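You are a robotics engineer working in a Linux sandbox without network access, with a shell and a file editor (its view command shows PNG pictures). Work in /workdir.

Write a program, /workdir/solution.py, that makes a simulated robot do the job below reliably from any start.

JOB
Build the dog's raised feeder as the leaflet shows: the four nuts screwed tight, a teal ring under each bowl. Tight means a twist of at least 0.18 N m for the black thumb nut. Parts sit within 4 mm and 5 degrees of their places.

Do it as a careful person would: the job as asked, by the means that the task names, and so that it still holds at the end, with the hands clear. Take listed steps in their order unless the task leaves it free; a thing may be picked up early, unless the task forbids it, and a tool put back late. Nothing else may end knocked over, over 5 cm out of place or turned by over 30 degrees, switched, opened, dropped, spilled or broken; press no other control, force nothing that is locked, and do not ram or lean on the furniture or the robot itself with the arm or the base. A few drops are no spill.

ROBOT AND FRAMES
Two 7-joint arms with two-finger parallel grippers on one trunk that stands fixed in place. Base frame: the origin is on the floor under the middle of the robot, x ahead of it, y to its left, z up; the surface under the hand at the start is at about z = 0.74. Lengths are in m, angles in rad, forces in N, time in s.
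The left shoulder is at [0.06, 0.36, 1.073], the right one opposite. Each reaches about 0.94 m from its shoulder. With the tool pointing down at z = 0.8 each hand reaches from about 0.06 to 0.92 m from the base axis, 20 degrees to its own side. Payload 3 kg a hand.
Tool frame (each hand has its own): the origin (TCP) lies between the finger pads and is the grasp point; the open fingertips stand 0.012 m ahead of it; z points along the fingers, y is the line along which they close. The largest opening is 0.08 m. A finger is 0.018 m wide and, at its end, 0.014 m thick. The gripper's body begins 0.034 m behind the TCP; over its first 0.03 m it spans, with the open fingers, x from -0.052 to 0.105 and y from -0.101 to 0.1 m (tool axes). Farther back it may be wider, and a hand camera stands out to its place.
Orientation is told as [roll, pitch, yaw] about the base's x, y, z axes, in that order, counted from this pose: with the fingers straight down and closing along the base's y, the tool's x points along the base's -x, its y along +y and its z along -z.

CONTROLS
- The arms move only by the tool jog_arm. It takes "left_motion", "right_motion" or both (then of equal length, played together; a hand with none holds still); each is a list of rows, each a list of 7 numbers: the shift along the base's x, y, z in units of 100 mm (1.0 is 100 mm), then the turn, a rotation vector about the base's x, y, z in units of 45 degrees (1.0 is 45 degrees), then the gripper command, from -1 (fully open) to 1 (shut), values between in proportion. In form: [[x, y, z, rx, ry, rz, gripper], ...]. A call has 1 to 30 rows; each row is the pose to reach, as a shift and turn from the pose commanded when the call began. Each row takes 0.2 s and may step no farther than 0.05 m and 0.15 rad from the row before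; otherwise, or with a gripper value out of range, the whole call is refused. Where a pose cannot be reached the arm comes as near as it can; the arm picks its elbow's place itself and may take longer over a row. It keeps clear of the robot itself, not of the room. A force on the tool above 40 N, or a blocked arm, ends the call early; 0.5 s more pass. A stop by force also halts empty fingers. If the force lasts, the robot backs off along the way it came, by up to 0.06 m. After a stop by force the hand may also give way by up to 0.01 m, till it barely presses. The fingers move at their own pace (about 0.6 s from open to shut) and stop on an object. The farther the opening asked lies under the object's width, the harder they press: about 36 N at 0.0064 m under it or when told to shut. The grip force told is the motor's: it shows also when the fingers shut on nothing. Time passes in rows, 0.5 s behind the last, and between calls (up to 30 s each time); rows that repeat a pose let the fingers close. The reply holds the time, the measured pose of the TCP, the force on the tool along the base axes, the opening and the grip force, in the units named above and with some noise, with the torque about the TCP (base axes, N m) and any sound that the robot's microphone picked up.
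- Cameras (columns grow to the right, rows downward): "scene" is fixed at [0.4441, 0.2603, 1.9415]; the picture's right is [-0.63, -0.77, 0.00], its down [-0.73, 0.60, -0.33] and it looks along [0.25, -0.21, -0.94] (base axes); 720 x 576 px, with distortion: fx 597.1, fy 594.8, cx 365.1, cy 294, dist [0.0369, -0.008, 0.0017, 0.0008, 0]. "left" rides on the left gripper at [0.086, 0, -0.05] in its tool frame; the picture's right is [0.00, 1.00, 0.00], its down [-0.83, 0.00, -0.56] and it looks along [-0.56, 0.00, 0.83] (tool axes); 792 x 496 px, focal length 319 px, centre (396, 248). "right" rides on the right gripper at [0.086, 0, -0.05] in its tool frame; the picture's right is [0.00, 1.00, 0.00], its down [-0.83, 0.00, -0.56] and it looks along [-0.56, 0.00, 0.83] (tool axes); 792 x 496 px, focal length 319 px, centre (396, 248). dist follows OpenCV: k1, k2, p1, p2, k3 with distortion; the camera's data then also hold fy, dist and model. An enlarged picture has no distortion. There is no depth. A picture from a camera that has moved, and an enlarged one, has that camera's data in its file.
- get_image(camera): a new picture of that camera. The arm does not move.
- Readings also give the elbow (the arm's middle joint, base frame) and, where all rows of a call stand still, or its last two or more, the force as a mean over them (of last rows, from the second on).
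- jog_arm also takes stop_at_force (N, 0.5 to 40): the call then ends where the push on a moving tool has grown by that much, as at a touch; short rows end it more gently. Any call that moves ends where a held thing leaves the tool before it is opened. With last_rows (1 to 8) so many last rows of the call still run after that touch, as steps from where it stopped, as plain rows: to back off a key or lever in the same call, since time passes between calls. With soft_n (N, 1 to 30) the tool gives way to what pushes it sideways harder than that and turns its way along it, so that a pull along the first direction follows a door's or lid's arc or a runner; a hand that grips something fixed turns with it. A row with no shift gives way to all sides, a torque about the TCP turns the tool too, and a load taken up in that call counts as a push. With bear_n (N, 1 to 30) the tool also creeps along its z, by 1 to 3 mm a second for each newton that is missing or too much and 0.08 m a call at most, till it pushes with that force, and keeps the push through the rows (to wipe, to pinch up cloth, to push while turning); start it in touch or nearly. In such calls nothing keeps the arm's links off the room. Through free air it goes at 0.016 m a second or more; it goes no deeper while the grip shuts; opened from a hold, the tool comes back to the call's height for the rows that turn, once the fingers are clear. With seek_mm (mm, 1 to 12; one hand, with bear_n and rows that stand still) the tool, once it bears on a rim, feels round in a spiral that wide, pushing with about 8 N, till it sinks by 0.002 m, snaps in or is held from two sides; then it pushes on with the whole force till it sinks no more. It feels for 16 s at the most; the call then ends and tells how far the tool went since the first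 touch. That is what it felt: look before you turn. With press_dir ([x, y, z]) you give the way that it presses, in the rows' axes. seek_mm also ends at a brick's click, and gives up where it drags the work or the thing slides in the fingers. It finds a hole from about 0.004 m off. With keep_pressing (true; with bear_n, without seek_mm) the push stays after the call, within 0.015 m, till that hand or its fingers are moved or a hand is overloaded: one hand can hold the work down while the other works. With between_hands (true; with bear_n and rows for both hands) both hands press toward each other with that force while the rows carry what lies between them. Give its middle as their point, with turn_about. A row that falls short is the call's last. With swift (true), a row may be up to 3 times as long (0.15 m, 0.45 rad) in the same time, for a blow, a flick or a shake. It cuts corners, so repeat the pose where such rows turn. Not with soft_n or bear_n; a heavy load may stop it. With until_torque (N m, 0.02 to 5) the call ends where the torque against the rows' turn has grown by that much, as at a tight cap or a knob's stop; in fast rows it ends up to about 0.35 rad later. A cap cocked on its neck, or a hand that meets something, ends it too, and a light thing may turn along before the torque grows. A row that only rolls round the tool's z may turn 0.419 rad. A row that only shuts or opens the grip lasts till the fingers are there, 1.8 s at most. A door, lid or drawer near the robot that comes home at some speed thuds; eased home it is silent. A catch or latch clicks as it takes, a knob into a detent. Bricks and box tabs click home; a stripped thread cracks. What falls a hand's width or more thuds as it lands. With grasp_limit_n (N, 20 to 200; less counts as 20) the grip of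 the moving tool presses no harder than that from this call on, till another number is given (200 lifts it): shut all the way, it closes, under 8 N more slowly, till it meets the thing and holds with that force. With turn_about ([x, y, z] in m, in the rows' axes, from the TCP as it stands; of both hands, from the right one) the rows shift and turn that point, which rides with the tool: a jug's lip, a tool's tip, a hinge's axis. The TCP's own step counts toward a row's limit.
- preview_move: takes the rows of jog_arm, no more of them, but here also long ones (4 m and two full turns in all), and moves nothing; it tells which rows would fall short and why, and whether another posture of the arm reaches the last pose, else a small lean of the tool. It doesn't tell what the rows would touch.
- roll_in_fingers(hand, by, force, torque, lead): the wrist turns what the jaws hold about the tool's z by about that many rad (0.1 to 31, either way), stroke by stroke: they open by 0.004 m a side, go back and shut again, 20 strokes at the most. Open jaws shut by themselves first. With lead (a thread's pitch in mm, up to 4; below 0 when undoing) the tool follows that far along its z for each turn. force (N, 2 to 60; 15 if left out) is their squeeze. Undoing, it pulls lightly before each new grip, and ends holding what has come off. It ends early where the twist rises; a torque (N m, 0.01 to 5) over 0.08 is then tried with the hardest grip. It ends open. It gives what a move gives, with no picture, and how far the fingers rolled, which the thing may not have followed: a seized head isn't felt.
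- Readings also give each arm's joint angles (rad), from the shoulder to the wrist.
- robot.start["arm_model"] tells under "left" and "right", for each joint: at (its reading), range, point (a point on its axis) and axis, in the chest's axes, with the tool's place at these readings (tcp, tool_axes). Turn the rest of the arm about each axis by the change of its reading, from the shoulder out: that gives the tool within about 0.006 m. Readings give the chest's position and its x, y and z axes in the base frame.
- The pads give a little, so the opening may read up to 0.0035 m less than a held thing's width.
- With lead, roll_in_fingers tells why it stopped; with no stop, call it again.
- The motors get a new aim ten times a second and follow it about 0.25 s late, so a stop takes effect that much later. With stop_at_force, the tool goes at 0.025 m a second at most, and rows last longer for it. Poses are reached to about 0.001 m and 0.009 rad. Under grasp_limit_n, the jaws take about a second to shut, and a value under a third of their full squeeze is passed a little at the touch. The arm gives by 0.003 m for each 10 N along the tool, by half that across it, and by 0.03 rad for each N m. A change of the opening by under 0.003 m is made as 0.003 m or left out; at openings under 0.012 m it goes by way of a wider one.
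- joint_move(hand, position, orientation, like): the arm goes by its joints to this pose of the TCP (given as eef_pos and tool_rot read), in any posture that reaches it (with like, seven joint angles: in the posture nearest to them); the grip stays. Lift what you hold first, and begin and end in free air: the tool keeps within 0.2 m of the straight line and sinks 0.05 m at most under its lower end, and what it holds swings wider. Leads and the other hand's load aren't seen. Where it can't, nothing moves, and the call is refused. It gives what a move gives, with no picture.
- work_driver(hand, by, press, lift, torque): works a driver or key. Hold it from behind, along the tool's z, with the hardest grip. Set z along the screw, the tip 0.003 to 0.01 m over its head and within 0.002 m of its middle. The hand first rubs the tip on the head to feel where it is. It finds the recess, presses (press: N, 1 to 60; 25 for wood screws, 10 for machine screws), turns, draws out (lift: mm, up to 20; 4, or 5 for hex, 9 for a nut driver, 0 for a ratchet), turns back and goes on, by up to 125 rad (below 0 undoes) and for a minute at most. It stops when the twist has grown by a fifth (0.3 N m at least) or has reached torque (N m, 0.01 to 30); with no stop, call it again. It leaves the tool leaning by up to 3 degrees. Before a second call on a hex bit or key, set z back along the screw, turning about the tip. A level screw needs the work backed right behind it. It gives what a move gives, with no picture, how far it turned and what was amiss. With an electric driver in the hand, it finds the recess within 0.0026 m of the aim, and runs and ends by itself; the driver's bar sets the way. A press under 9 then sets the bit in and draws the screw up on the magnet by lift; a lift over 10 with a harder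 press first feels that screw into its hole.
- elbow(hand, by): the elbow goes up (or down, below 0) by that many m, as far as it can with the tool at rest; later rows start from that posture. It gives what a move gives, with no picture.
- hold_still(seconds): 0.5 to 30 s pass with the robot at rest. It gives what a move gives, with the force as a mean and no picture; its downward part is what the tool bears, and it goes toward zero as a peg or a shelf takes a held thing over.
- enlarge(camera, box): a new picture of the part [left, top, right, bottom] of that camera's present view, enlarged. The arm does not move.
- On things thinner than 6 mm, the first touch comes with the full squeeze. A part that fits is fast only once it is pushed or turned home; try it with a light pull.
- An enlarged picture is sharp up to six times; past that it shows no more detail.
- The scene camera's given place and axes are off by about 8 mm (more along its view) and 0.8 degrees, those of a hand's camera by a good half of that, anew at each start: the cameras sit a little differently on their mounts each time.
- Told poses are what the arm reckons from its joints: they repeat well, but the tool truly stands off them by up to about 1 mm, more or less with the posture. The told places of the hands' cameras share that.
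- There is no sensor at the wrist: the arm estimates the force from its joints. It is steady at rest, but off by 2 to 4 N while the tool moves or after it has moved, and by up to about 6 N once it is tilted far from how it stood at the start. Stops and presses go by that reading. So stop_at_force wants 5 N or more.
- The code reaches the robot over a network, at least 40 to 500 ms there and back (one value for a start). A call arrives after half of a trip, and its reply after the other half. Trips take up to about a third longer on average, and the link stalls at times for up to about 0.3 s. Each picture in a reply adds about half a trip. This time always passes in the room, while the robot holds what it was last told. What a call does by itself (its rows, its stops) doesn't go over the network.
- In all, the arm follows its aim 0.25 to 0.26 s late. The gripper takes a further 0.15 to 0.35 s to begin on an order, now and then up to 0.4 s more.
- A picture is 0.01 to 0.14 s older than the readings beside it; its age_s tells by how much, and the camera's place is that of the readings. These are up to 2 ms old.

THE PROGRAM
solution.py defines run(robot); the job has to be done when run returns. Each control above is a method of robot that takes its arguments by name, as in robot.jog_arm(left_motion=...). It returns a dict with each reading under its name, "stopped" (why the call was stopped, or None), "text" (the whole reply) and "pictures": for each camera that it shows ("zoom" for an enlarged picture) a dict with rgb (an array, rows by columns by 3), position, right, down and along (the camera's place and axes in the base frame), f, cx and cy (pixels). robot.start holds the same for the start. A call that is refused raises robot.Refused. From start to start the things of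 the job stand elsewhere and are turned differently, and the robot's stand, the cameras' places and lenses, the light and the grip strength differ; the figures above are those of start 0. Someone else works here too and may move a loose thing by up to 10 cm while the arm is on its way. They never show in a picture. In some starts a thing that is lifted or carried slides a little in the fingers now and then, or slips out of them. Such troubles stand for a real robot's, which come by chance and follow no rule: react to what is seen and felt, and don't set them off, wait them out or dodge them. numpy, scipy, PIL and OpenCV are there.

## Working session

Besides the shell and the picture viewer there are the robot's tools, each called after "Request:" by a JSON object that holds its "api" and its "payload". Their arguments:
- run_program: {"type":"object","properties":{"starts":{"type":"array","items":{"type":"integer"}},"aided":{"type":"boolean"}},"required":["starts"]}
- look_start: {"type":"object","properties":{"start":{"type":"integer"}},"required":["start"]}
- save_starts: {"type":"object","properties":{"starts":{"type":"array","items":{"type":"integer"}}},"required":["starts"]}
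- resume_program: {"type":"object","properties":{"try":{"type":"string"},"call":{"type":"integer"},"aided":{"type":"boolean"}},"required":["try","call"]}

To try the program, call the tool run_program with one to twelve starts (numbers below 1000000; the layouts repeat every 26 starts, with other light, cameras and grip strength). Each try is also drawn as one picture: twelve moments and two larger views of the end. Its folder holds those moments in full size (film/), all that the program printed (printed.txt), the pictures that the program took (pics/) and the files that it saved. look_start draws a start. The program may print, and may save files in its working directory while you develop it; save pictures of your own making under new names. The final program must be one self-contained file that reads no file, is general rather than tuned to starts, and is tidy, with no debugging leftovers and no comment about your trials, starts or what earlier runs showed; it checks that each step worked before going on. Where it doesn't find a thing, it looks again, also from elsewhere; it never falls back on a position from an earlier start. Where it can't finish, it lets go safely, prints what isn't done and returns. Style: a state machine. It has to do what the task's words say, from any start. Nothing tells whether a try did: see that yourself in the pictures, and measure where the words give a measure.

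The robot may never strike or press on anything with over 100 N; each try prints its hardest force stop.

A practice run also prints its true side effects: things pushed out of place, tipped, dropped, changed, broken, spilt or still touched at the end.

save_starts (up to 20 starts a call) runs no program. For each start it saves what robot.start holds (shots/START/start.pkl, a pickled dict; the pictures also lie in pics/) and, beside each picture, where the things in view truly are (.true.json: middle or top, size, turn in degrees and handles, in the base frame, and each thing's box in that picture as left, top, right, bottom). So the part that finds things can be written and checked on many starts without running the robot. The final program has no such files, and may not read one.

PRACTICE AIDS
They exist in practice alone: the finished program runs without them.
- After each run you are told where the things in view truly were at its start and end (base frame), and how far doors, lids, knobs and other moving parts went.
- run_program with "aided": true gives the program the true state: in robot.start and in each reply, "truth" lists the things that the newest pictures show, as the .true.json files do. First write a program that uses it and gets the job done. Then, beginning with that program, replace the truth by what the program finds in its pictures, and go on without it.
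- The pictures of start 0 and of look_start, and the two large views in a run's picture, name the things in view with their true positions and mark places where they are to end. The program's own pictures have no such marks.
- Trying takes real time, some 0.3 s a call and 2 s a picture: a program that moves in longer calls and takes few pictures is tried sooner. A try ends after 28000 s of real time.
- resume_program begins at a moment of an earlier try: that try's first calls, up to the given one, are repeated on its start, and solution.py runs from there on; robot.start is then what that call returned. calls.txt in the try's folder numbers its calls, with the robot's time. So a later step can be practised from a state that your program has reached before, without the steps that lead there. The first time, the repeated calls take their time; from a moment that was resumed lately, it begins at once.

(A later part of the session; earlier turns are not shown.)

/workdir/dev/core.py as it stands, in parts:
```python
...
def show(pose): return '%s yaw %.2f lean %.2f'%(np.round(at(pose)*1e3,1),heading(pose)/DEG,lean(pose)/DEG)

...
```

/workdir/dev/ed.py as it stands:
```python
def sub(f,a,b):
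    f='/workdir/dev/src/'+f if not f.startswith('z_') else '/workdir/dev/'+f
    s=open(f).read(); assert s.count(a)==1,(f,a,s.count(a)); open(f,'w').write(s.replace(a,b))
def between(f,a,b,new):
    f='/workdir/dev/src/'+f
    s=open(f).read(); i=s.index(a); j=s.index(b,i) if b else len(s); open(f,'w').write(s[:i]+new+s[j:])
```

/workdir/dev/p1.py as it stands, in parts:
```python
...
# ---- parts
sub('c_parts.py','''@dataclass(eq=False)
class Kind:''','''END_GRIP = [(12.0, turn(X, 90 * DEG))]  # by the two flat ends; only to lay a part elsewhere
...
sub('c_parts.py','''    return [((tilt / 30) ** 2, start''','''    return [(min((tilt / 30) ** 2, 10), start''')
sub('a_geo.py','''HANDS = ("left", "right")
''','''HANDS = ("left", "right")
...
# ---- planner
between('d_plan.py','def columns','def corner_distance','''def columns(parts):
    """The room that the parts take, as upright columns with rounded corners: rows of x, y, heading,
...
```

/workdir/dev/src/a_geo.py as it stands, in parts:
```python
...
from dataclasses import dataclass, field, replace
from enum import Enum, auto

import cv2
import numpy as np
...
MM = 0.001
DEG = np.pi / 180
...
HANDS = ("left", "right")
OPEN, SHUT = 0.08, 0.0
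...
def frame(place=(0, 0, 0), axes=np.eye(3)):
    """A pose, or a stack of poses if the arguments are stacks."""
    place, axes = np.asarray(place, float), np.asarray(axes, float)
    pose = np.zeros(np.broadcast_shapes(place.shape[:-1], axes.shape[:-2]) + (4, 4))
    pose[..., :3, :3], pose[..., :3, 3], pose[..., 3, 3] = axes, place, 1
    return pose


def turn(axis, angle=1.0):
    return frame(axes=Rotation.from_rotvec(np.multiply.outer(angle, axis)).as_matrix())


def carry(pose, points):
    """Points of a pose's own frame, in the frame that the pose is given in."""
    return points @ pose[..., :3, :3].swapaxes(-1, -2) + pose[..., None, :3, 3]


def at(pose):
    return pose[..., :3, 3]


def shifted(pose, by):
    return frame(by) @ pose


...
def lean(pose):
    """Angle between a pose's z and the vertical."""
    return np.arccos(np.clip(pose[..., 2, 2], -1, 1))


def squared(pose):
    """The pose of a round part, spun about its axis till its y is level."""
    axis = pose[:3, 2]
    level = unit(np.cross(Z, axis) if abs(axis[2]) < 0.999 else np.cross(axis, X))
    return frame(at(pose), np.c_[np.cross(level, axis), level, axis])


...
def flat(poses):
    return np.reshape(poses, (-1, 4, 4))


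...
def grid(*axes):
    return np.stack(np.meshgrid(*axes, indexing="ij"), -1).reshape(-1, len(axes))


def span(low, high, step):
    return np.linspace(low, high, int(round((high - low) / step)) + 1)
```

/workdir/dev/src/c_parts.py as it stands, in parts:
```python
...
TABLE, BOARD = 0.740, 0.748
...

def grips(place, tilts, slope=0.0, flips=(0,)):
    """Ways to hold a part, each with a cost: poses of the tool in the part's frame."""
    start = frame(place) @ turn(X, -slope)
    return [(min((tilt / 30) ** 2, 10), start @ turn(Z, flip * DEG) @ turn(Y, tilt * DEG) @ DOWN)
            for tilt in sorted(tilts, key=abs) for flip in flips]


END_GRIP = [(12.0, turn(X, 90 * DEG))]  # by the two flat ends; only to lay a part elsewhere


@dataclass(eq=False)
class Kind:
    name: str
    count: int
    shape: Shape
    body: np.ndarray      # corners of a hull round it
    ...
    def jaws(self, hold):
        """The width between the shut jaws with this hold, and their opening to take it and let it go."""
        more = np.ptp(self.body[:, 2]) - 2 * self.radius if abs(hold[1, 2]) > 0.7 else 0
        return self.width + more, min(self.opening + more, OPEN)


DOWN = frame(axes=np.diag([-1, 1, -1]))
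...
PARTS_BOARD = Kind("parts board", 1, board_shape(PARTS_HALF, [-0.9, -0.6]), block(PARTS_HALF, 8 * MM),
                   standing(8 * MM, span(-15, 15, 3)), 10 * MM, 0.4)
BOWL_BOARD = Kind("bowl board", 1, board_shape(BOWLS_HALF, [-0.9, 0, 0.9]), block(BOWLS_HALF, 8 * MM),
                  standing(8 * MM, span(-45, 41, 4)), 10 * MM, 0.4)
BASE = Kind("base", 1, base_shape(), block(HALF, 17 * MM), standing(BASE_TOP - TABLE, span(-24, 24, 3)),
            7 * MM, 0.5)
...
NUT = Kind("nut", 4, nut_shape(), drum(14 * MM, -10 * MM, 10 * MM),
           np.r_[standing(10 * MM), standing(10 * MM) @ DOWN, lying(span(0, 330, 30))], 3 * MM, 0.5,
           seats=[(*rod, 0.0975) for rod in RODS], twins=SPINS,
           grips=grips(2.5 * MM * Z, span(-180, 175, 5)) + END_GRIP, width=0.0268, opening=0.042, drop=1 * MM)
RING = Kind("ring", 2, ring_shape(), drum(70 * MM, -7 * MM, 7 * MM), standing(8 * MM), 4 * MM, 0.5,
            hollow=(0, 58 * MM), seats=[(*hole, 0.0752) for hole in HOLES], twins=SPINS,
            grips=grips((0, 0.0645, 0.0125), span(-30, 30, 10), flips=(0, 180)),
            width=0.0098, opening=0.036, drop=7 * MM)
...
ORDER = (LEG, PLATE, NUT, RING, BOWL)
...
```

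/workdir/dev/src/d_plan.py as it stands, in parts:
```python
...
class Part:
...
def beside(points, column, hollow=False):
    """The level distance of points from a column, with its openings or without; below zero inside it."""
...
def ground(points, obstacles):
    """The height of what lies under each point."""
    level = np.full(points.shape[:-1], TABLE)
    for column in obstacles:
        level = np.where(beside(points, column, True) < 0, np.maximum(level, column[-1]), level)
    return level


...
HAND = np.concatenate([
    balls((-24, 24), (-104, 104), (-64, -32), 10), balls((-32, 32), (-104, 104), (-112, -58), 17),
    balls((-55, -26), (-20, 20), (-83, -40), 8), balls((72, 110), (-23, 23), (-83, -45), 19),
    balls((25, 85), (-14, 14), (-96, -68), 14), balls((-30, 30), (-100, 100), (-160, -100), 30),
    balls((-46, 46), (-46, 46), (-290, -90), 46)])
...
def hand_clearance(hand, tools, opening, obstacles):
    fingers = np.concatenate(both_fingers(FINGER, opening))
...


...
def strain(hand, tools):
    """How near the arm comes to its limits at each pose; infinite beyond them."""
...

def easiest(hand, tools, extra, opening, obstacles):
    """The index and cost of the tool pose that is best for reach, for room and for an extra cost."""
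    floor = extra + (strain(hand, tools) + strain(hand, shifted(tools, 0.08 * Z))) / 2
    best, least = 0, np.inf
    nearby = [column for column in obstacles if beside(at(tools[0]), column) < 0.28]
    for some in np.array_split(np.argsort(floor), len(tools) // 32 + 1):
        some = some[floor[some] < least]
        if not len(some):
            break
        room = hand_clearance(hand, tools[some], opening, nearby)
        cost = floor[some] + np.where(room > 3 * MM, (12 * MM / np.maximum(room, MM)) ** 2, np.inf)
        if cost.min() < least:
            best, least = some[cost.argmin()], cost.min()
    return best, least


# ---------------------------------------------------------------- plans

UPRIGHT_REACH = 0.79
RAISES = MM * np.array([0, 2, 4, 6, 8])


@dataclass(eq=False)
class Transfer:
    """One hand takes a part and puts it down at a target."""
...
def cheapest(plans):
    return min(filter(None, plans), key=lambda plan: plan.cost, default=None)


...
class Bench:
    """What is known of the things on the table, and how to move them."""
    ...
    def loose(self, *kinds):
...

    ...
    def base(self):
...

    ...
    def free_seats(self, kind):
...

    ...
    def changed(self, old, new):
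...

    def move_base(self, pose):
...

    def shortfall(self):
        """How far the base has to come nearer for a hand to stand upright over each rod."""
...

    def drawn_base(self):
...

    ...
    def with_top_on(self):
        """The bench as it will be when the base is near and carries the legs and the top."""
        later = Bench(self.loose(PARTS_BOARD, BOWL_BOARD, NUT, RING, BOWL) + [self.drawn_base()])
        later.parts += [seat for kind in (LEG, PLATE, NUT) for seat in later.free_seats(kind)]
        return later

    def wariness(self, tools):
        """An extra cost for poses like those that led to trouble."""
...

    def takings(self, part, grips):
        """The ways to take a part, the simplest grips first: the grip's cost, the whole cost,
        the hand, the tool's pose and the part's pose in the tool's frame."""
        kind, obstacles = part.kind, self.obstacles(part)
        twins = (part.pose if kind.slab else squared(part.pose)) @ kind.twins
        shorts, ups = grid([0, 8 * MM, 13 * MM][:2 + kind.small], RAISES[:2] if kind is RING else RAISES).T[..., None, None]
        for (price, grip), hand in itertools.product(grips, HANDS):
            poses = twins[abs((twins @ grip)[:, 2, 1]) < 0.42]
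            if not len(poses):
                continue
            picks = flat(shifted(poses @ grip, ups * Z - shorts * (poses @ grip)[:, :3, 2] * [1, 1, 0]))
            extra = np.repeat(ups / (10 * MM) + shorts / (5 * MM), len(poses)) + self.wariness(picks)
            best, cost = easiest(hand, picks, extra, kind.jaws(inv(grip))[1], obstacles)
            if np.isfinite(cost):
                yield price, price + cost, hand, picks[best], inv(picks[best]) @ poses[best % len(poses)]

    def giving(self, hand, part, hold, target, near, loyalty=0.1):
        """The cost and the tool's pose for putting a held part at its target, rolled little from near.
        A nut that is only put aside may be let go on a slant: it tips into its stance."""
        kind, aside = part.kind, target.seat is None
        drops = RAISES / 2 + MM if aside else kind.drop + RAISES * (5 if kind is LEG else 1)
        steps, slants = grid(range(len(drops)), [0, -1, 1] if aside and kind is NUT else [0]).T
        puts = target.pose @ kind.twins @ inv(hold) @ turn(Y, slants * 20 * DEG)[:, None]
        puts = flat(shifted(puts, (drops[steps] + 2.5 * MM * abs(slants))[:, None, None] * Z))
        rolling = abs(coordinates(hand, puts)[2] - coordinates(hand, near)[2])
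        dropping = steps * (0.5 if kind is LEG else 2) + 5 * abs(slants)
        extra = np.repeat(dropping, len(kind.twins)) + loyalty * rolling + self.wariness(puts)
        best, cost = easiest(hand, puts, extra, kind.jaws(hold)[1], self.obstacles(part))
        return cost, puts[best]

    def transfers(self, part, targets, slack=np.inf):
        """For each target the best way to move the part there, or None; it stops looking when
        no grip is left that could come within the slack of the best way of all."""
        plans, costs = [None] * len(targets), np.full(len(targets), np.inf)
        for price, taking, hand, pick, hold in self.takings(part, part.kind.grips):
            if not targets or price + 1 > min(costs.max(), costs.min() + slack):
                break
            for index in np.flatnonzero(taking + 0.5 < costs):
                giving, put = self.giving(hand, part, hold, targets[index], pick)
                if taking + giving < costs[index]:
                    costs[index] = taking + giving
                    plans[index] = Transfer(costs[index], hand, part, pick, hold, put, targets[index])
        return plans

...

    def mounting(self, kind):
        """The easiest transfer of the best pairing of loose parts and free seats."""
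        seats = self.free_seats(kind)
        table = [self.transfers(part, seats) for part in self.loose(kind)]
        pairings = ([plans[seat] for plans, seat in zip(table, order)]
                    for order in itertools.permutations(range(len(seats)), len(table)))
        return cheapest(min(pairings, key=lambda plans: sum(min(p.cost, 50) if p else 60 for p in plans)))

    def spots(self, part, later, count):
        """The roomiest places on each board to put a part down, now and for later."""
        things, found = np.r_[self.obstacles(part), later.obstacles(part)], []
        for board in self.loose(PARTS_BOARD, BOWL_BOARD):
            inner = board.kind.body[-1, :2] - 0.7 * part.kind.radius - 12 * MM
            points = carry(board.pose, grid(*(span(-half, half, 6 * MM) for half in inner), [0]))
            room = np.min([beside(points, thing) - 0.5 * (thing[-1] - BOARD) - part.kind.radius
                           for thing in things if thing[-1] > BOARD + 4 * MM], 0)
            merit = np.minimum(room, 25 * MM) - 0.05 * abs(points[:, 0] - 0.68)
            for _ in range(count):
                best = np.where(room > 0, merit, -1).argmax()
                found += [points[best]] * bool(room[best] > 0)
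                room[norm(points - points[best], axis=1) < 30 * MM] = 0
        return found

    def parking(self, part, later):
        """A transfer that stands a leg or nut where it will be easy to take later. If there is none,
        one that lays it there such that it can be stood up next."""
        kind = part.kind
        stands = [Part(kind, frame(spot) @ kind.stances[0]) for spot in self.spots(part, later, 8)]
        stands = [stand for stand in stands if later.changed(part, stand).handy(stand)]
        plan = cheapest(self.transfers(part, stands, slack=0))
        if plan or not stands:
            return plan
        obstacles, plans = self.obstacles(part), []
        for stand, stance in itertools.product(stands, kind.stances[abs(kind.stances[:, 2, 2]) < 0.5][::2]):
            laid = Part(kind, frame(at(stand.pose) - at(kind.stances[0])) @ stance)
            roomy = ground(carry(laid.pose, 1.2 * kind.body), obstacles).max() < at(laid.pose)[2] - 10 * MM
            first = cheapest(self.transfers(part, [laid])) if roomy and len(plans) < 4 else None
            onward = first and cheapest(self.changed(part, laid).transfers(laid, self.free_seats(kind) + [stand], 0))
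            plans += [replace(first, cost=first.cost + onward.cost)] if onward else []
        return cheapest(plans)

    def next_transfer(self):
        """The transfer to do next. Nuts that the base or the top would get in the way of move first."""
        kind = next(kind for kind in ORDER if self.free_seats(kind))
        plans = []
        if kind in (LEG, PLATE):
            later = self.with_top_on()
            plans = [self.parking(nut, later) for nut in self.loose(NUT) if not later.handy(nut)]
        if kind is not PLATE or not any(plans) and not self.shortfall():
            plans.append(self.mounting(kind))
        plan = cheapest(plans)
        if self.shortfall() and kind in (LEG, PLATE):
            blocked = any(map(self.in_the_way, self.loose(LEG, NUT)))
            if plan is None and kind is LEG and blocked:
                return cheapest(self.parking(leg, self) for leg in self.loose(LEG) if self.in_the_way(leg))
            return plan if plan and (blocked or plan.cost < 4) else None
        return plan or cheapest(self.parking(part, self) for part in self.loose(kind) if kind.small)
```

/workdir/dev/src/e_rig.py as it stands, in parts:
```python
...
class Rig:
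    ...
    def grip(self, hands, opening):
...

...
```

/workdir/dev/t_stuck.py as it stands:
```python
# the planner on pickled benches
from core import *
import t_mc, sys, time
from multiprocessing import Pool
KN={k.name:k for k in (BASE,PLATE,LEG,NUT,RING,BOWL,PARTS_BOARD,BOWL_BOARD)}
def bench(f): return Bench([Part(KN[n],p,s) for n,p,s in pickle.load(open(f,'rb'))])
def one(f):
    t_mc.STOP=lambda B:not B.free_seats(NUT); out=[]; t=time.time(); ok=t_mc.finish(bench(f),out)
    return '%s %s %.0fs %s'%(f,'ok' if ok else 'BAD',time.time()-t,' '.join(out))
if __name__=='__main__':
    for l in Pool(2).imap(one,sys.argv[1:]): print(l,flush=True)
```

```bash
cd /workdir/dev; export OMP_NUM_THREADS=1 OPENBLAS_NUM_THREADS=1; cat > p2.py <<'EOF'
from ed import *
between('c_parts.py','def grips','@dataclass(eq=False)\nclass Kind','''def grips(place, tilts, slope=0.0, flips=(0,)):
    """Ways to hold a part: the tool's tilt from the part's axis (degrees), and its pose in the part's frame."""
    start = frame(place) @ turn(X, -slope)
    return [(abs(tilt), start @ turn(Z, flip * DEG) @ turn(Y, tilt * DEG) @ DOWN) for tilt in tilts for flip in flips]


def endwise(grip):
    """Whether the jaws close along the part's axis."""
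    return abs(grip[2, 1]) > 0.7


END_GRIP = [(90, turn(X, 90 * DEG))]


''')
sub('c_parts.py','if abs(hold[1, 2]) > 0.7 else 0','if endwise(inv(hold)) else 0')
between('d_plan.py','def easiest','# ---------------------------------------------------------------- plans','''def easiest(hand, tools, extra, opening, obstacles):
    """The index and cost of the tool pose that is best for reach, for room and for an extra cost."""
    lowest = at(tools)[:, 2] + (tools[:, 2, :3] @ HAND[:, :3].T - HAND[:, 3]).min(1)
    able = np.flatnonzero((lowest > TABLE + 3 * MM) & (tools[:, 2, 2] < -0.4))
    best, least = 0, np.inf
    if not len(able):
        return best, least
    floor = np.full(len(tools), np.inf)
    floor[able] = extra[able] + (strain(hand, tools[able]) + strain(hand, shifted(tools[able], 0.08 * Z))) / 2
    nearby = [column for column in obstacles if beside(at(tools[0]), column) < 0.28]
    for some in np.array_split(np.argsort(floor), len(tools) // 32 + 1):
        some = some[floor[some] < least]
        if not len(some):
            break
        room = hand_clearance(hand, tools[some], opening, nearby)
        cost = floor[some] + np.where(room > 3 * MM, (12 * MM / np.maximum(room, MM)) ** 2, np.inf)
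        if cost.min() < least:
            best, least = some[cost.argmin()], cost.min()
    return best, least


''')
sub('d_plan.py','''    def takings(self, part, grips):
        """The ways to take a part, the simplest grips first: the grip's cost, the whole cost,
        the hand, the tool's pose and the part's pose in the tool's frame."""
        kind, obstacles = part.kind, self.obstacles(part)
''','''    def takings(self, part, grips, ideal):
        """The ways to take a part, first those whose tilt is nearest to the ideal one: the grip's cost,
        the whole cost, the hand, the tool's pose and the part's pose in the tool's frame."""
        kind, obstacles = part.kind, self.obstacles(part)
        grips = sorted(((((tilt - ideal) / 30) ** 2 + 3 * endwise(grip), grip) for tilt, grip in grips), key=itemgetter(0))
''')
sub('a_geo.py','from enum import Enum, auto\n','from enum import Enum, auto\nfrom operator import itemgetter\n')
between('d_plan.py','    def transfers','    def mounting','''    def transfers(self, part, targets, slack=np.inf, ideal=0):
        """For each target the best way to move the part there, or None; it stops looking when
        no grip is left that could come within the slack of the best way of all."""
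        plans, costs = [None] * len(targets), np.full(len(targets), np.inf)
        for price, taking, hand, pick, hold in self.takings(part, part.kind.grips, ideal):
            if not targets or price + 1 > min(costs.max(), costs.min() + slack):
                break
            for index in np.flatnonzero(taking + 0.5 < np.minimum(costs, costs.min() + slack)):
                giving, put = self.giving(hand, part, hold, targets[index], pick)
                if taking + giving < costs[index]:
                    costs[index] = taking + giving
                    plans[index] = Transfer(costs[index], hand, part, pick, hold, put, targets[index])
        return plans

    def handy(self, part):
        """Whether a leg or nut is easy to take with a hand that leans: to reach far, or to right the part."""
        tilt = (30, 45, 135)[quarters(part.pose)]
        leaning = [grip for grip in part.kind.grips if grip[0] == tilt]
        return any(cost < (3.5 if tilt == 30 else 7) for _, cost, *_ in self.takings(part, leaning, tilt))

''')
between('d_plan.py','    def parking','    def next_transfer','''    def parking(self, part, later):
        """A transfer of a leg or nut to a place where it will be handy later, as near upright as can be."""
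        kind, now, obstacles = part.kind, quarters(part.pose), self.obstacles(part)
        for wanted in range(max(now - 1, 0), now + 1 - later.handy(part)):
            poses = [frame(spot) @ stance for spot in self.spots(part, later, 3 if wanted == 1 else 8)
                     for stance in kind.stances if quarters(stance) == wanted]
            targets = [Part(kind, pose) for pose in poses
                       if ground(carry(pose, 1.2 * kind.body), obstacles).max() < BOARD + 2 * MM]
            targets = [target for target in targets if later.changed(part, target).handy(target)]
            plan = cheapest(self.transfers(part, targets, 0, ideal=45 * (now + wanted)))
            if plan:
                return plan
        return None

''')
sub('a_geo.py','''def squared(pose):''','''def quarters(pose):
    """By how many quarter turns a part is tipped over."""
    return round(lean(pose) / (90 * DEG))


def squared(pose):''')
sub('d_plan.py','''        later = Bench(self.loose(PARTS_BOARD''','''        later = Bench(self.loose(PARTS_BOARD''')
EOF
python p2.py; timeout 570 python t_stuck.py $(ls -v mc/*.pkl)
```

```text
mc/d0_1.pkl BAD 3s Ln2:2 STUCK [ 727.8 -324.   758. ] yaw 107.64 lean 180.00
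mc/d1_2.pkl ok 15s Ll2:2 LnP:2 Ll0:3 Ll1:2 DRAW38 Ll3:3 RnY:30 Lt0:1 Ln0:2 Ln2:2 Ln1:2 Rn3:7
mc/d2_2.pkl ok 9s Ln0:2 Ln1:4 Ln2:3 LnY:28 Ln3:6
mc/d2_4.pkl ok 6s Ln1:4 Ln2:3 LnY:28 Ln3:6
mc/d3_4.pkl ok 2s Ln3:4 LnY:5 Ln0:7
mc/d4_0.pkl ok 11s Ll2:2 Ll1:3 DRAW38 Ll3:4 Lt0:1 Ln0:2 Ln2:2 Ln1:4 LnY:20 Ln3:6
mc/d4_1.pkl BAD 3s Ln2:2 Ln1:2 STUCK [619.  270.8 750. ] yaw -141.79 lean 180.00
mc/d4_2.pkl ok 23s LnP:2 Ll0:2 LnP:2 Ll2:2 Ll1:3 DRAW38 Ll3:4 LnY:11 LnP:2 Lt0:1 Ln2:2 Ln1:2 Ln0:2 Ln3:6
mc/d6_1.pkl BAD 4s Lt0:1 Ln0:2 Ln2:2 Rn3:5 STUCK [918.6 242.6 754. ] yaw 41.28 lean 90.00
mc/d8_3.pkl ok 16s RnP:2 Ll0:2 Ll2:3 Ll1:2 DRAW38 Ll3:3 LnY:5 LnP:9 Lt0:1 Rn2:2 Rn3:2 Ln1:3 Ln0:7
mc/d8_4.pkl ok 15s Ll0:2 Ll2:3 Ll1:2 DRAW38 Ll3:3 LnP:9 LnY:20 Lt0:1 Rn2:2 Ln1:3 Rn3:3 Rn0:8
mc/d8_5.pkl BAD 2s Rn3:3 STUCK [868.3 255.  750. ] yaw -166.52 lean 180.00
mc/d9_1.pkl ok 1s LnY:11 Ln1:6
mc/d9_4.pkl BAD 3s Ln1:2 Ln2:3 STUCK [ 742.9 -257.2  762. ] yaw -21.55 lean 90.00
mc/d10_0.pkl BAD 17s Ll0:2 Rl3:3 Ll1:3 Ll2:4 DRAW38!! Lt0:1 Ln2:2 Ln0:2 Rn3:3 STUCK [619.6 117.5 750. ] yaw -62.06 lean 180.00
mc/d10_3.pkl ok 12s Ll0:2 Rl3:3 Ll1:3 Ll2:4 LnY:5 DRAW38 Lt0:1 Ln2:2 Ln0:2 Ln1:3 Ln3:7
mc/d11_4.pkl BAD 5s Ln0:2 Ln1:3 Rn2:6 STUCK [ 737.2 -304.   758. ] yaw 152.06 lean 180.00
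mc/d12_0.pkl BAD 4s Lt0:1 Rn2:2 Ln0:2 Ln1:2 STUCK [928.6 360.6 754. ] yaw 107.32 lean 90.00
mc/d12_3.pkl ok 26s RnP:2 Ll0:2 Ll2:2 LnP:2 Ll1:2 Ll3:3 DRAW59 RnY:6 LnP:14 Lt0:1 Rn2:2 Ln0:2 Ln3:3 Ln1:7
mc/d13_2.pkl ok 6s Ln2:2 Ln0:2 Rn3:4 LnY:6 Ln1:6
mc/d14_3.pkl BAD 3s Ln0:2 Ln1:3 STUCK [679.2 314.  758. ] yaw -156.09 lean 180.00
mc/d14_5.pkl ok 11s Ll0:2 Ll2:2 Rl3:3 Ll1:6 LnP:25 DRAW88 Lt0:1 Ln0:2 Ln2:3 Ln1:2 Ln3:3
mc/d15_1.pkl BAD 4s Ll0:2 Ll1:3 Ll2:4 DRAW38 STUCK [577.5 196.1 754. ] yaw -36.93 lean 90.00
mc/d15_4.pkl ok 1s RnY:5 Rn3:6
mc/d17_0.pkl BAD 1s STUCK [610.6 108.5 754. ] yaw 32.86 lean 90.00
mc/d17_4.pkl ok 6s Rn2:3 Rn3:3 LnY:28 Ln1:6
mc/d19_3.pkl BAD 2s STUCK [611.   13.9 750. ] yaw 140.43 lean 180.00
mc/d20_4.pkl BAD 4s Rl2:12 Lt0:1 Ln0:2 Ln2:2 Ln1:2 STUCK [919.9 263.1 750. ] yaw -171.60 lean 180.00
mc/d21_2.pkl ok 5s Ln0:2 Rn3:4 RnY:21 Ln1:10
mc/d21_5.pkl ok 22s RnP:2 Ll2:2 Ll0:2 Ll1:3 Rl3:4 LnY:5 DRAW38 Lt0:1 Rn2:2 Ln0:2 Rn3:4 Ln1:7
mc/d22_2.pkl BAD 1s STUCK [878.6 220.7 754. ] yaw 112.43 lean 90.00
mc/d22_5.pkl ok 7s Ll1:4 Ll3:5 RnY:33 DRAW38 Lt0:1 Ln2:2 Ln1:2 Rn3:5 Rn0:9
mc/d23_2.pkl BAD 3s Ln2:2 Ln1:2 Ln0:2 STUCK [568.7 430.8 750. ] yaw 113.57 lean 180.00
mc/d23_4.pkl ok 2s Ln0:2 LnY:6 Ln3:7
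mc/d23_5.pkl BAD 10s Ll1:2 Ll3:3 DRAW59 Lt0:1 Ln2:2 Ln1:2 Ln0:2 STUCK [569.5 222.4 750. ] yaw -38.45 lean 180.00
mc/d25_1.pkl BAD 1s STUCK [839.3 284.5 750. ] yaw 82.30 lean 180.00
mc/d25_4.pkl ok 4s LnY:8 Lt0:1 Ln1:2 Ln0:2 Rn2:2 Ln3:7
mc/m6_6.pkl BAD 2s DRAW38 LnP:10 STUCK [974.3 309.3 775. ] yaw 0.00 lean 0.00
mc/m6_7.pkl BAD 5s Lt0:1 Ln0:2 Ln2:2 Rn3:5 STUCK [839.4 227.6 750. ] yaw 0.00 lean 0.00
mc/m20_3.pkl BAD 2s LnP:7 Rl2:12 STUCK [974.6 335.9 775. ] yaw 0.00 lean 0.00
```

```bash
cd /workdir/dev; export OMP_NUM_THREADS=1 OPENBLAS_NUM_THREADS=1; cat > t_why.py <<'EOF'
from t_stuck import *
def one(f):
    t_mc.STOP=lambda B:not B.free_seats(NUT); B=bench(f)
    for step in range(30):
        if not B.free_seats(NUT): return f+' ok'
        p=B.next_transfer()
        if p is None:
            if B.shortfall(): B.move_base(B.drawn_base().pose); continue
            break
        B=B.changed(p.part,p.target)
    k=next(k for k in ORDER if B.free_seats(k)); part=B.loose(k)[0]; o=[f+' '+show(part.pose)+' base %s handy %s'%(at(B.base.pose).round(3),B.handy(part))]
    T=list(B.takings(part,k.grips,90*quarters(part.pose)))
    o.append('  takings '+' '.join('%s%s%.0f(%s):%.0f'%(h[0],'E' if endwise(inv(hold)) else '',np.arccos(-hold[2,2])/DEG,'up' if pick[2,0]>0 else 'dn',c-p) for p,c,h,pick,hold in T[:2]+T[2:][-8:]))
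    for w in range(3):
        P=[frame(s)@st for s in B.spots(part,B,3 if w==1 else 8) for st in k.stances if quarters(st)==w]
        H=[Part(k,p) for p in P if B.changed(part,Part(k,p)).handy(Part(k,p))]
        o.append('  w%d %d handy %d'%(w,len(P),len(H))+(' '+str(sorted({tuple((at(h.pose)[:2]*1e3).round().astype(int).tolist()) for h in H})) if w==1 else ''))
    return '\n'.join(o[:2])+'\n'+''.join(o[2:])
if __name__=='__main__':
    for l in Pool(2).imap(one,sys.argv[1:]): print(l,flush=True)
EOF
python t_why.py mc/{d0_1,d4_1,d6_1,d8_5,d9_4,d10_0,d11_4,d12_0,d14_3,d15_1,d17_0,d19_3,d20_4,d22_2,d23_2,d23_5,d25_1}.pkl
```

```text
mc/d0_1.pkl [ 727.8 -324.   758. ] yaw 107.64 lean 180.00 base [0.727 0.085 0.761] handy False
  takings r180(up):2 r175(up):3 r175(dn):3 r170(up):5 r170(dn):5 r165(up):7 r165(dn):7 r160(up):13 r160(dn):13
  w0 16 handy 0  w1 72 handy 16 [(678, 360), (690, 390), (690, 420), (691, -336), (709, -311)]  w2 16 handy 0
mc/d4_1.pkl [619.  270.8 750. ] yaw -141.79 lean 180.00 base [0.727 0.085 0.761] handy False
  takings 
  w0 16 handy 0  w1 72 handy 15 [(679, 487), (680, 517), (681, 547), (751, -408)]  w2 16 handy 0
mc/d6_1.pkl [918.6 242.6 754. ] yaw 41.28 lean 90.00 base [0.727 0.085 0.761] handy False
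  takings 
  w0 16 handy 0  w1 72 handy 15 [(681, 361), (688, 391), (688, 421), (691, -311), (709, -336)]  w2 16 handy 0
mc/d8_5.pkl [868.3 255.  750. ] yaw -166.52 lean 180.00 base [0.727 0.085 0.761] handy False
  takings 
  w0 16 handy 0  w1 72 handy 14 [(678, 360), (690, 390), (690, 420), (703, -311), (727, -329)]  w2 16 handy 0
mc/d9_4.pkl [ 742.9 -257.2  762. ] yaw -21.55 lean 90.00 base [0.727 0.085 0.761] handy False
  takings 
  w0 16 handy 0  w1 72 handy 13 [(679, 547), (680, 517), (682, 373)]  w2 16 handy 0
mc/d10_0.pkl [619.6 117.5 750. ] yaw -62.06 lean 180.00 base [0.727 0.085 0.761] handy False
  takings 
  w0 16 handy 0  w1 72 handy 16 [(678, 357), (680, 502), (681, 568), (696, -320), (715, -344), (726, -308)]  w2 16 handy 0
mc/d11_4.pkl [ 737.2 -304.   758. ] yaw 152.06 lean 180.00 base [0.727 0.085 0.761] handy False
  takings r180(up):2 r175(up):3 r175(dn):3 r170(up):5 r170(dn):5 r165(up):7 r165(dn):7 r160(up):13 r160(dn):13
  w0 16 handy 0  w1 72 handy 17 [(678, 360), (690, 390), (690, 420), (691, -311), (715, -329), (727, -299)]  w2 16 handy 0
mc/d12_0.pkl [928.6 360.6 754. ] yaw 107.32 lean 90.00 base [0.705 0.185 0.761] handy False
  takings 
  w0 16 handy 0  w1 72 handy 12 [(678, 454), (690, 484), (690, 514), (691, -211), (715, -229), (727, -199)]  w2 16 handy 0
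mc/d14_3.pkl [679.2 314.  758. ] yaw -156.09 lean 180.00 base [0.727 0.085 0.761] handy False
  takings l170(dn):9 l165(dn):8 l160(dn):13
  w0 16 handy 0  w1 72 handy 9 [(722, 354), (740, 378), (740, 408), (741, -305), (765, -281)]  w2 16 handy 0
mc/d15_1.pkl [577.5 196.1 754. ] yaw -36.93 lean 90.00 base [0.727 0.085 0.761] handy False
  takings lE90(dn):2 rE90(dn):2
  w0 16 handy 16  w1 72 handy 0 []  w2 0 handy 0
mc/d17_0.pkl [610.6 108.5 754. ] yaw 32.86 lean 90.00 base [0.727 0.085 0.761] handy False
  takings 
  w0 16 handy 0  w1 72 handy 14 [(678, 360), (690, 390), (690, 420), (721, -311)]  w2 16 handy 0
mc/d19_3.pkl [611.   13.9 750. ] yaw 140.43 lean 180.00 base [0.727 0.085 0.761] handy False
  takings 
  w0 16 handy 0  w1 72 handy 12 [(678, 360), (690, 390), (690, 420)]  w2 16 handy 0
mc/d20_4.pkl [919.9 263.1 750. ] yaw -171.60 lean 180.00 base [0.705 0.185 0.761] handy False
  takings 
  w0 16 handy 0  w1 72 handy 10 [(680, 452), (686, 482), (686, 512), (751, -308)]  w2 16 handy 0
mc/d22_2.pkl [878.6 220.7 754. ] yaw 112.43 lean 90.00 base [0.727 0.085 0.761] handy False
  takings 
  w0 16 handy 16  w1 72 handy 7 [(612, -287), (715, -299)]  w2 0 handy 0
mc/d23_2.pkl [568.7 430.8 750. ] yaw 113.57 lean 180.00 base [0.705 0.185 0.761] handy False
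  takings l180(up):3 l175(up):3 l175(dn):3 l170(up):5 l170(dn):5 l165(up):10 l165(dn):8 l160(up):16 l160(dn):13
  w0 16 handy 0  w1 72 handy 8 [(682, 454), (701, 478), (701, 508)]  w2 16 handy 0
mc/d23_5.pkl [569.5 222.4 750. ] yaw -38.45 lean 180.00 base [0.705 0.185 0.761] handy False
  takings l165(dn):8 r165(dn):8 l160(dn):13 r160(dn):13
  w0 16 handy 0  w1 72 handy 8 [(682, 454), (701, 478), (701, 508)]  w2 16 handy 0
mc/d25_1.pkl [839.3 284.5 750. ] yaw 82.30 lean 180.00 base [0.727 0.085 0.761] handy False
  takings l170(up):22 l165(up):9 l160(up):15
  w0 16 handy 0  w1 72 handy 21 [(678, -317), (680, 500), (680, 530), (681, 560), (697, -342)]  w2 16 handy 0
```

```bash
cd /workdir/dev; export OMP_NUM_THREADS=1 OPENBLAS_NUM_THREADS=1; cat > p3.py <<'EOF'
from ed import *
sub('c_parts.py','''grips=grips(2.5 * MM * Z, span(-180, 175, 5)) + END_GRIP, width''','''grips=grips(2.5 * MM * Z, span(-90, 90, 5)) + grips(-2.5 * MM * Z, span(95, 265, 5)) + END_GRIP,
           width''')
sub('c_parts.py','''    return [(abs(tilt), start @ turn(Z, flip * DEG) @ turn(Y, tilt * DEG) @ DOWN) for tilt in tilts for flip in flips]''','''    return [(min(abs(tilt), 360 - tilt), start @ turn(Z, flip * DEG) @ turn(Y, tilt * DEG) @ DOWN)
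            for tilt in tilts for flip in flips]''')
EOF
python p3.py; sed -i 's/H=\[Part(k,p) for p in P if B.changed(part,Part(k,p)).handy(Part(k,p))\]/H=[q for q in (Part(k,p) for p in P) if B.changed(part,q).handy(q)]/' t_why.py
python t_why.py mc/{d0_1,d4_1,d6_1,d8_5,d9_4,d10_0,d11_4,d12_0,d14_3,d15_1,d17_0,d19_3,d20_4,d22_2,d23_2,d23_5,d25_1}.pkl
```

```text
mc/d0_1.pkl ok
mc/d4_1.pkl ok
mc/d6_1.pkl [918.6 242.6 754. ] yaw 41.28 lean 90.00 base [0.727 0.085 0.761] handy False
  takings 
  w0 16 handy 16  w1 72 handy 16 [(681, 361), (688, 391), (688, 421), (691, -311), (709, -336)]  w2 16 handy 15
mc/d8_5.pkl [868.3 255.  750. ] yaw -166.52 lean 180.00 base [0.727 0.085 0.761] handy False
  takings 
  w0 16 handy 16  w1 72 handy 14 [(678, 360), (690, 390), (690, 420), (703, -311), (727, -329)]  w2 16 handy 16
mc/d9_4.pkl [ 742.9 -257.2  762. ] yaw -21.55 lean 90.00 base [0.727 0.085 0.761] handy False
  takings r130(up):19 r135(up):16 r140(up):15 r145(up):22
  w0 16 handy 15  w1 72 handy 14 [(679, 547), (680, 517), (682, 373)]  w2 16 handy 13
mc/d10_0.pkl [ 756.7 -319.1  758. ] yaw 0.00 lean 0.00 base [0.727 0.085 0.761] handy True
  takings r0(dn):2 r5(dn):3 r25(dn):2 r25(up):2 r30(dn):2 r30(up):2 r35(up):3 r40(up):3 r45(up):4 r50(up):9
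  w0 16 handy 15  w1 72 handy 16 [(678, 357), (680, 502), (681, 568), (696, -320), (715, -344), (726, -308)]  w2 16 handy 15
mc/d11_4.pkl ok
mc/d12_0.pkl [928.6 360.6 754. ] yaw 107.32 lean 90.00 base [0.705 0.185 0.761] handy False
  takings 
  w0 16 handy 14  w1 72 handy 12 [(678, 454), (690, 484), (690, 514), (691, -211), (715, -229), (727, -199)]  w2 16 handy 14
mc/d14_3.pkl ok
mc/d15_1.pkl [577.5 196.1 754. ] yaw -36.93 lean 90.00 base [0.727 0.085 0.761] handy False
  takings lE90(dn):2 rE90(dn):2
  w0 16 handy 16  w1 72 handy 0 []  w2 0 handy 0
mc/d17_0.pkl [610.6 108.5 754. ] yaw 32.86 lean 90.00 base [0.727 0.085 0.761] handy False
  takings 
  w0 16 handy 15  w1 72 handy 14 [(678, 360), (690, 390), (690, 420), (721, -311)]  w2 16 handy 15
mc/d19_3.pkl ok
mc/d20_4.pkl ok
mc/d22_2.pkl [878.6 220.7 754. ] yaw 112.43 lean 90.00 base [0.727 0.085 0.761] handy False
  takings 
  w0 16 handy 16  w1 72 handy 9 [(612, -287), (715, -299)]  w2 0 handy 0
mc/d23_2.pkl ok
mc/d23_5.pkl ok
mc/d25_1.pkl ok
```

```bash
cd /workdir/dev; export OMP_NUM_THREADS=1 OPENBLAS_NUM_THREADS=1; cat > p4.py <<'EOF'
from ed import *
between('d_plan.py','    def takings','    def giving','''    def takings(self, part, grips, ideal):
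        """The ways to take a part, first those whose tilt is nearest to the ideal one: the grip's cost,
        the whole cost, the hand, the tool's pose and the part's pose in the tool's frame.
        A lying nut may be taken askew: the jaws turn it straight."""
        kind, obstacles = part.kind, self.obstacles(part)
        grips = sorted([(((tilt - ideal) / 30) ** 2 + 3 * endwise(grip), grip) for tilt, grip in grips],
                       key=itemgetter(0))
        skews = np.array([0, -25, 25] if kind is NUT and quarters(part.pose) == 1 else [0]) * DEG
        turned = frame(at(part.pose)) @ turn(Z, skews)[:, None] @ frame(-at(part.pose))
        twins = flat(turned @ (part.pose if kind.slab else squared(part.pose)) @ kind.twins)
        askew = np.repeat(skews != 0, len(kind.twins))
        shorts, ups = grid([0, 8 * MM, 13 * MM][:2 + kind.small], RAISES[:2] if kind is RING else RAISES).T[..., None]
        for (price, grip), hand in itertools.product(grips, HANDS):
            level = abs((twins @ grip)[:, 2, 1]) < 0.42
            tools = twins[level] @ grip
            picks = flat(shifted(tools, ups[..., None] * Z - shorts[..., None] * tools[:, :3, 2] * [1, 1, 0]))
            extra = np.ravel(ups / (10 * MM) + shorts / (5 * MM) + 8 * askew[level]) + self.wariness(picks)
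            best, cost = easiest(hand, picks, extra, kind.jaws(inv(grip))[1], obstacles)
            if np.isfinite(cost):
                yield price, price + cost, hand, picks[best], inv(picks[best]) @ twins[level][best % len(tools)]

''')
sub('c_parts.py','''return self.width + more, min(self.opening + more, OPEN)''','''return self.width + more, min(self.opening + max(more, 0), OPEN)''')
between('d_plan.py','    def mounting','    def next_transfer','''    def ready(self, part):
        """Whether a leg or nut can go on from where it is: into a seat, or to be righted further."""
        seats = self.free_seats(part.kind)
        if (quarters(part.pose) or not seats) and self.handy(part):
            return True
        return any(self.transfers(part, seats, slack=0))

    def mounting(self, kind):
        """The easiest transfer of the best pairing of loose parts and free seats."""
        seats = self.free_seats(kind)
        table = [self.transfers(part, seats) for part in self.loose(kind)]
        pairings = ([plans[seat] for plans, seat in zip(table, order)]
                    for order in itertools.permutations(range(len(seats)), len(table)))
        return cheapest(min(pairings, key=lambda plans: sum(min(p.cost, 50) if p else 60 for p in plans)))

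    def spots(self, part, later, count):
        """The roomiest places on each board and on the base to put a part down, now and for later."""
        things, found = np.r_[self.obstacles(part), later.obstacles(part)], []
        for board in self.loose(PARTS_BOARD, BOWL_BOARD, BASE):
            inner, level = board.kind.body[-1, :2] - 0.7 * part.kind.radius - 12 * MM, at(board.pose)[2]
            points = carry(board.pose, grid(*(span(-half, half, 6 * MM) for half in inner), [0]))
            room = np.min([beside(points, thing) - 0.5 * (thing[-1] - level) - part.kind.radius
                           for thing in things if thing[-1] > level + 4 * MM], 0)
            merit = np.minimum(room, 25 * MM) - 0.05 * abs(points[:, 0] - 0.68)
            for _ in range(count):
                best = np.where(room > 0, merit, -1).argmax()
                found += [points[best]] * bool(room[best] > 0)
                room[norm(points - points[best], axis=1) < 30 * MM] = 0
        return found

    def parking(self, part, later):
        """A transfer of a leg or nut to a place where it will be ready later, as near upright as can be."""
        def squarely(pose):
            levels = ground(carry(pose, 1.2 * kind.body), obstacles)
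            return np.ptp(levels) < 2 * MM

        kind, now, obstacles = part.kind, quarters(part.pose), self.obstacles(part)
        for wanted in range(max(now - 1, 0), now + 1 - later.ready(part)):
            poses = [frame(spot) @ stance for spot in self.spots(part, later, 3 if wanted == 1 else 8)
                     for stance in kind.stances if quarters(stance) == wanted]
            targets = [Part(kind, pose) for pose in filter(squarely, poses)]
            targets = [target for target in targets if later.changed(part, target).ready(target)]
            plan = cheapest(self.transfers(part, targets, slack=0, ideal=45 * (now + wanted)))
            if plan:
                return plan
        return None

''')
sub('d_plan.py','''        for price, taking, hand, pick, hold in self.takings(part, part.kind.grips, ideal):
            if not targets or price + 1''','''        for price, taking, hand, pick, hold in self.takings(part, part.kind.grips if targets else [], ideal):
            if price + 1''')
sub('d_plan.py','''    def spots(self''','''    def spots(self''')
EOF
python p4.py; time python t_why.py mc/{d6_1,d8_5,d9_4,d10_0,d12_0,d15_1,d17_0,d22_2}.pkl
```

```text
mc/d6_1.pkl ok
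mc/d8_5.pkl [868.3 255.  750. ] yaw -166.52 lean 180.00 base [0.727 0.085 0.761] handy False
  takings 
  w0 16 handy 16  w1 72 handy 14 [(678, 360), (690, 390), (690, 420), (703, -311), (727, -329)]  w2 16 handy 16
mc/d9_4.pkl ok
mc/d10_0.pkl [ 696.2 -320.2  761.5] yaw -60.00 lean 90.00 base [0.727 0.085 0.761] handy True
  takings r90(dn):2 r90(up):2 r55(up):2 r125(up):2 r50(up):4 r130(up):5 r45(up):5 r135(up):25 r40(up):17 rE90(dn):11
  w0 16 handy 15  w1 72 handy 16 [(678, 357), (680, 502), (681, 568), (696, -320), (715, -344), (726, -308)]  w2 16 handy 15
mc/d12_0.pkl ok
mc/d15_1.pkl ok
mc/d17_0.pkl ok
mc/d22_2.pkl [878.6 220.7 754. ] yaw 112.43 lean 90.00 base [0.727 0.085 0.761] handy False
  takings 
  w0 24 handy 24  w1 108 handy 29 [(612, -287), (682, 16), (682, 52), (682, 88), (715, -299)]  w2 0 handy 0
real	1m19.866s
user	2m29.917s
sys	0m0.423s
```

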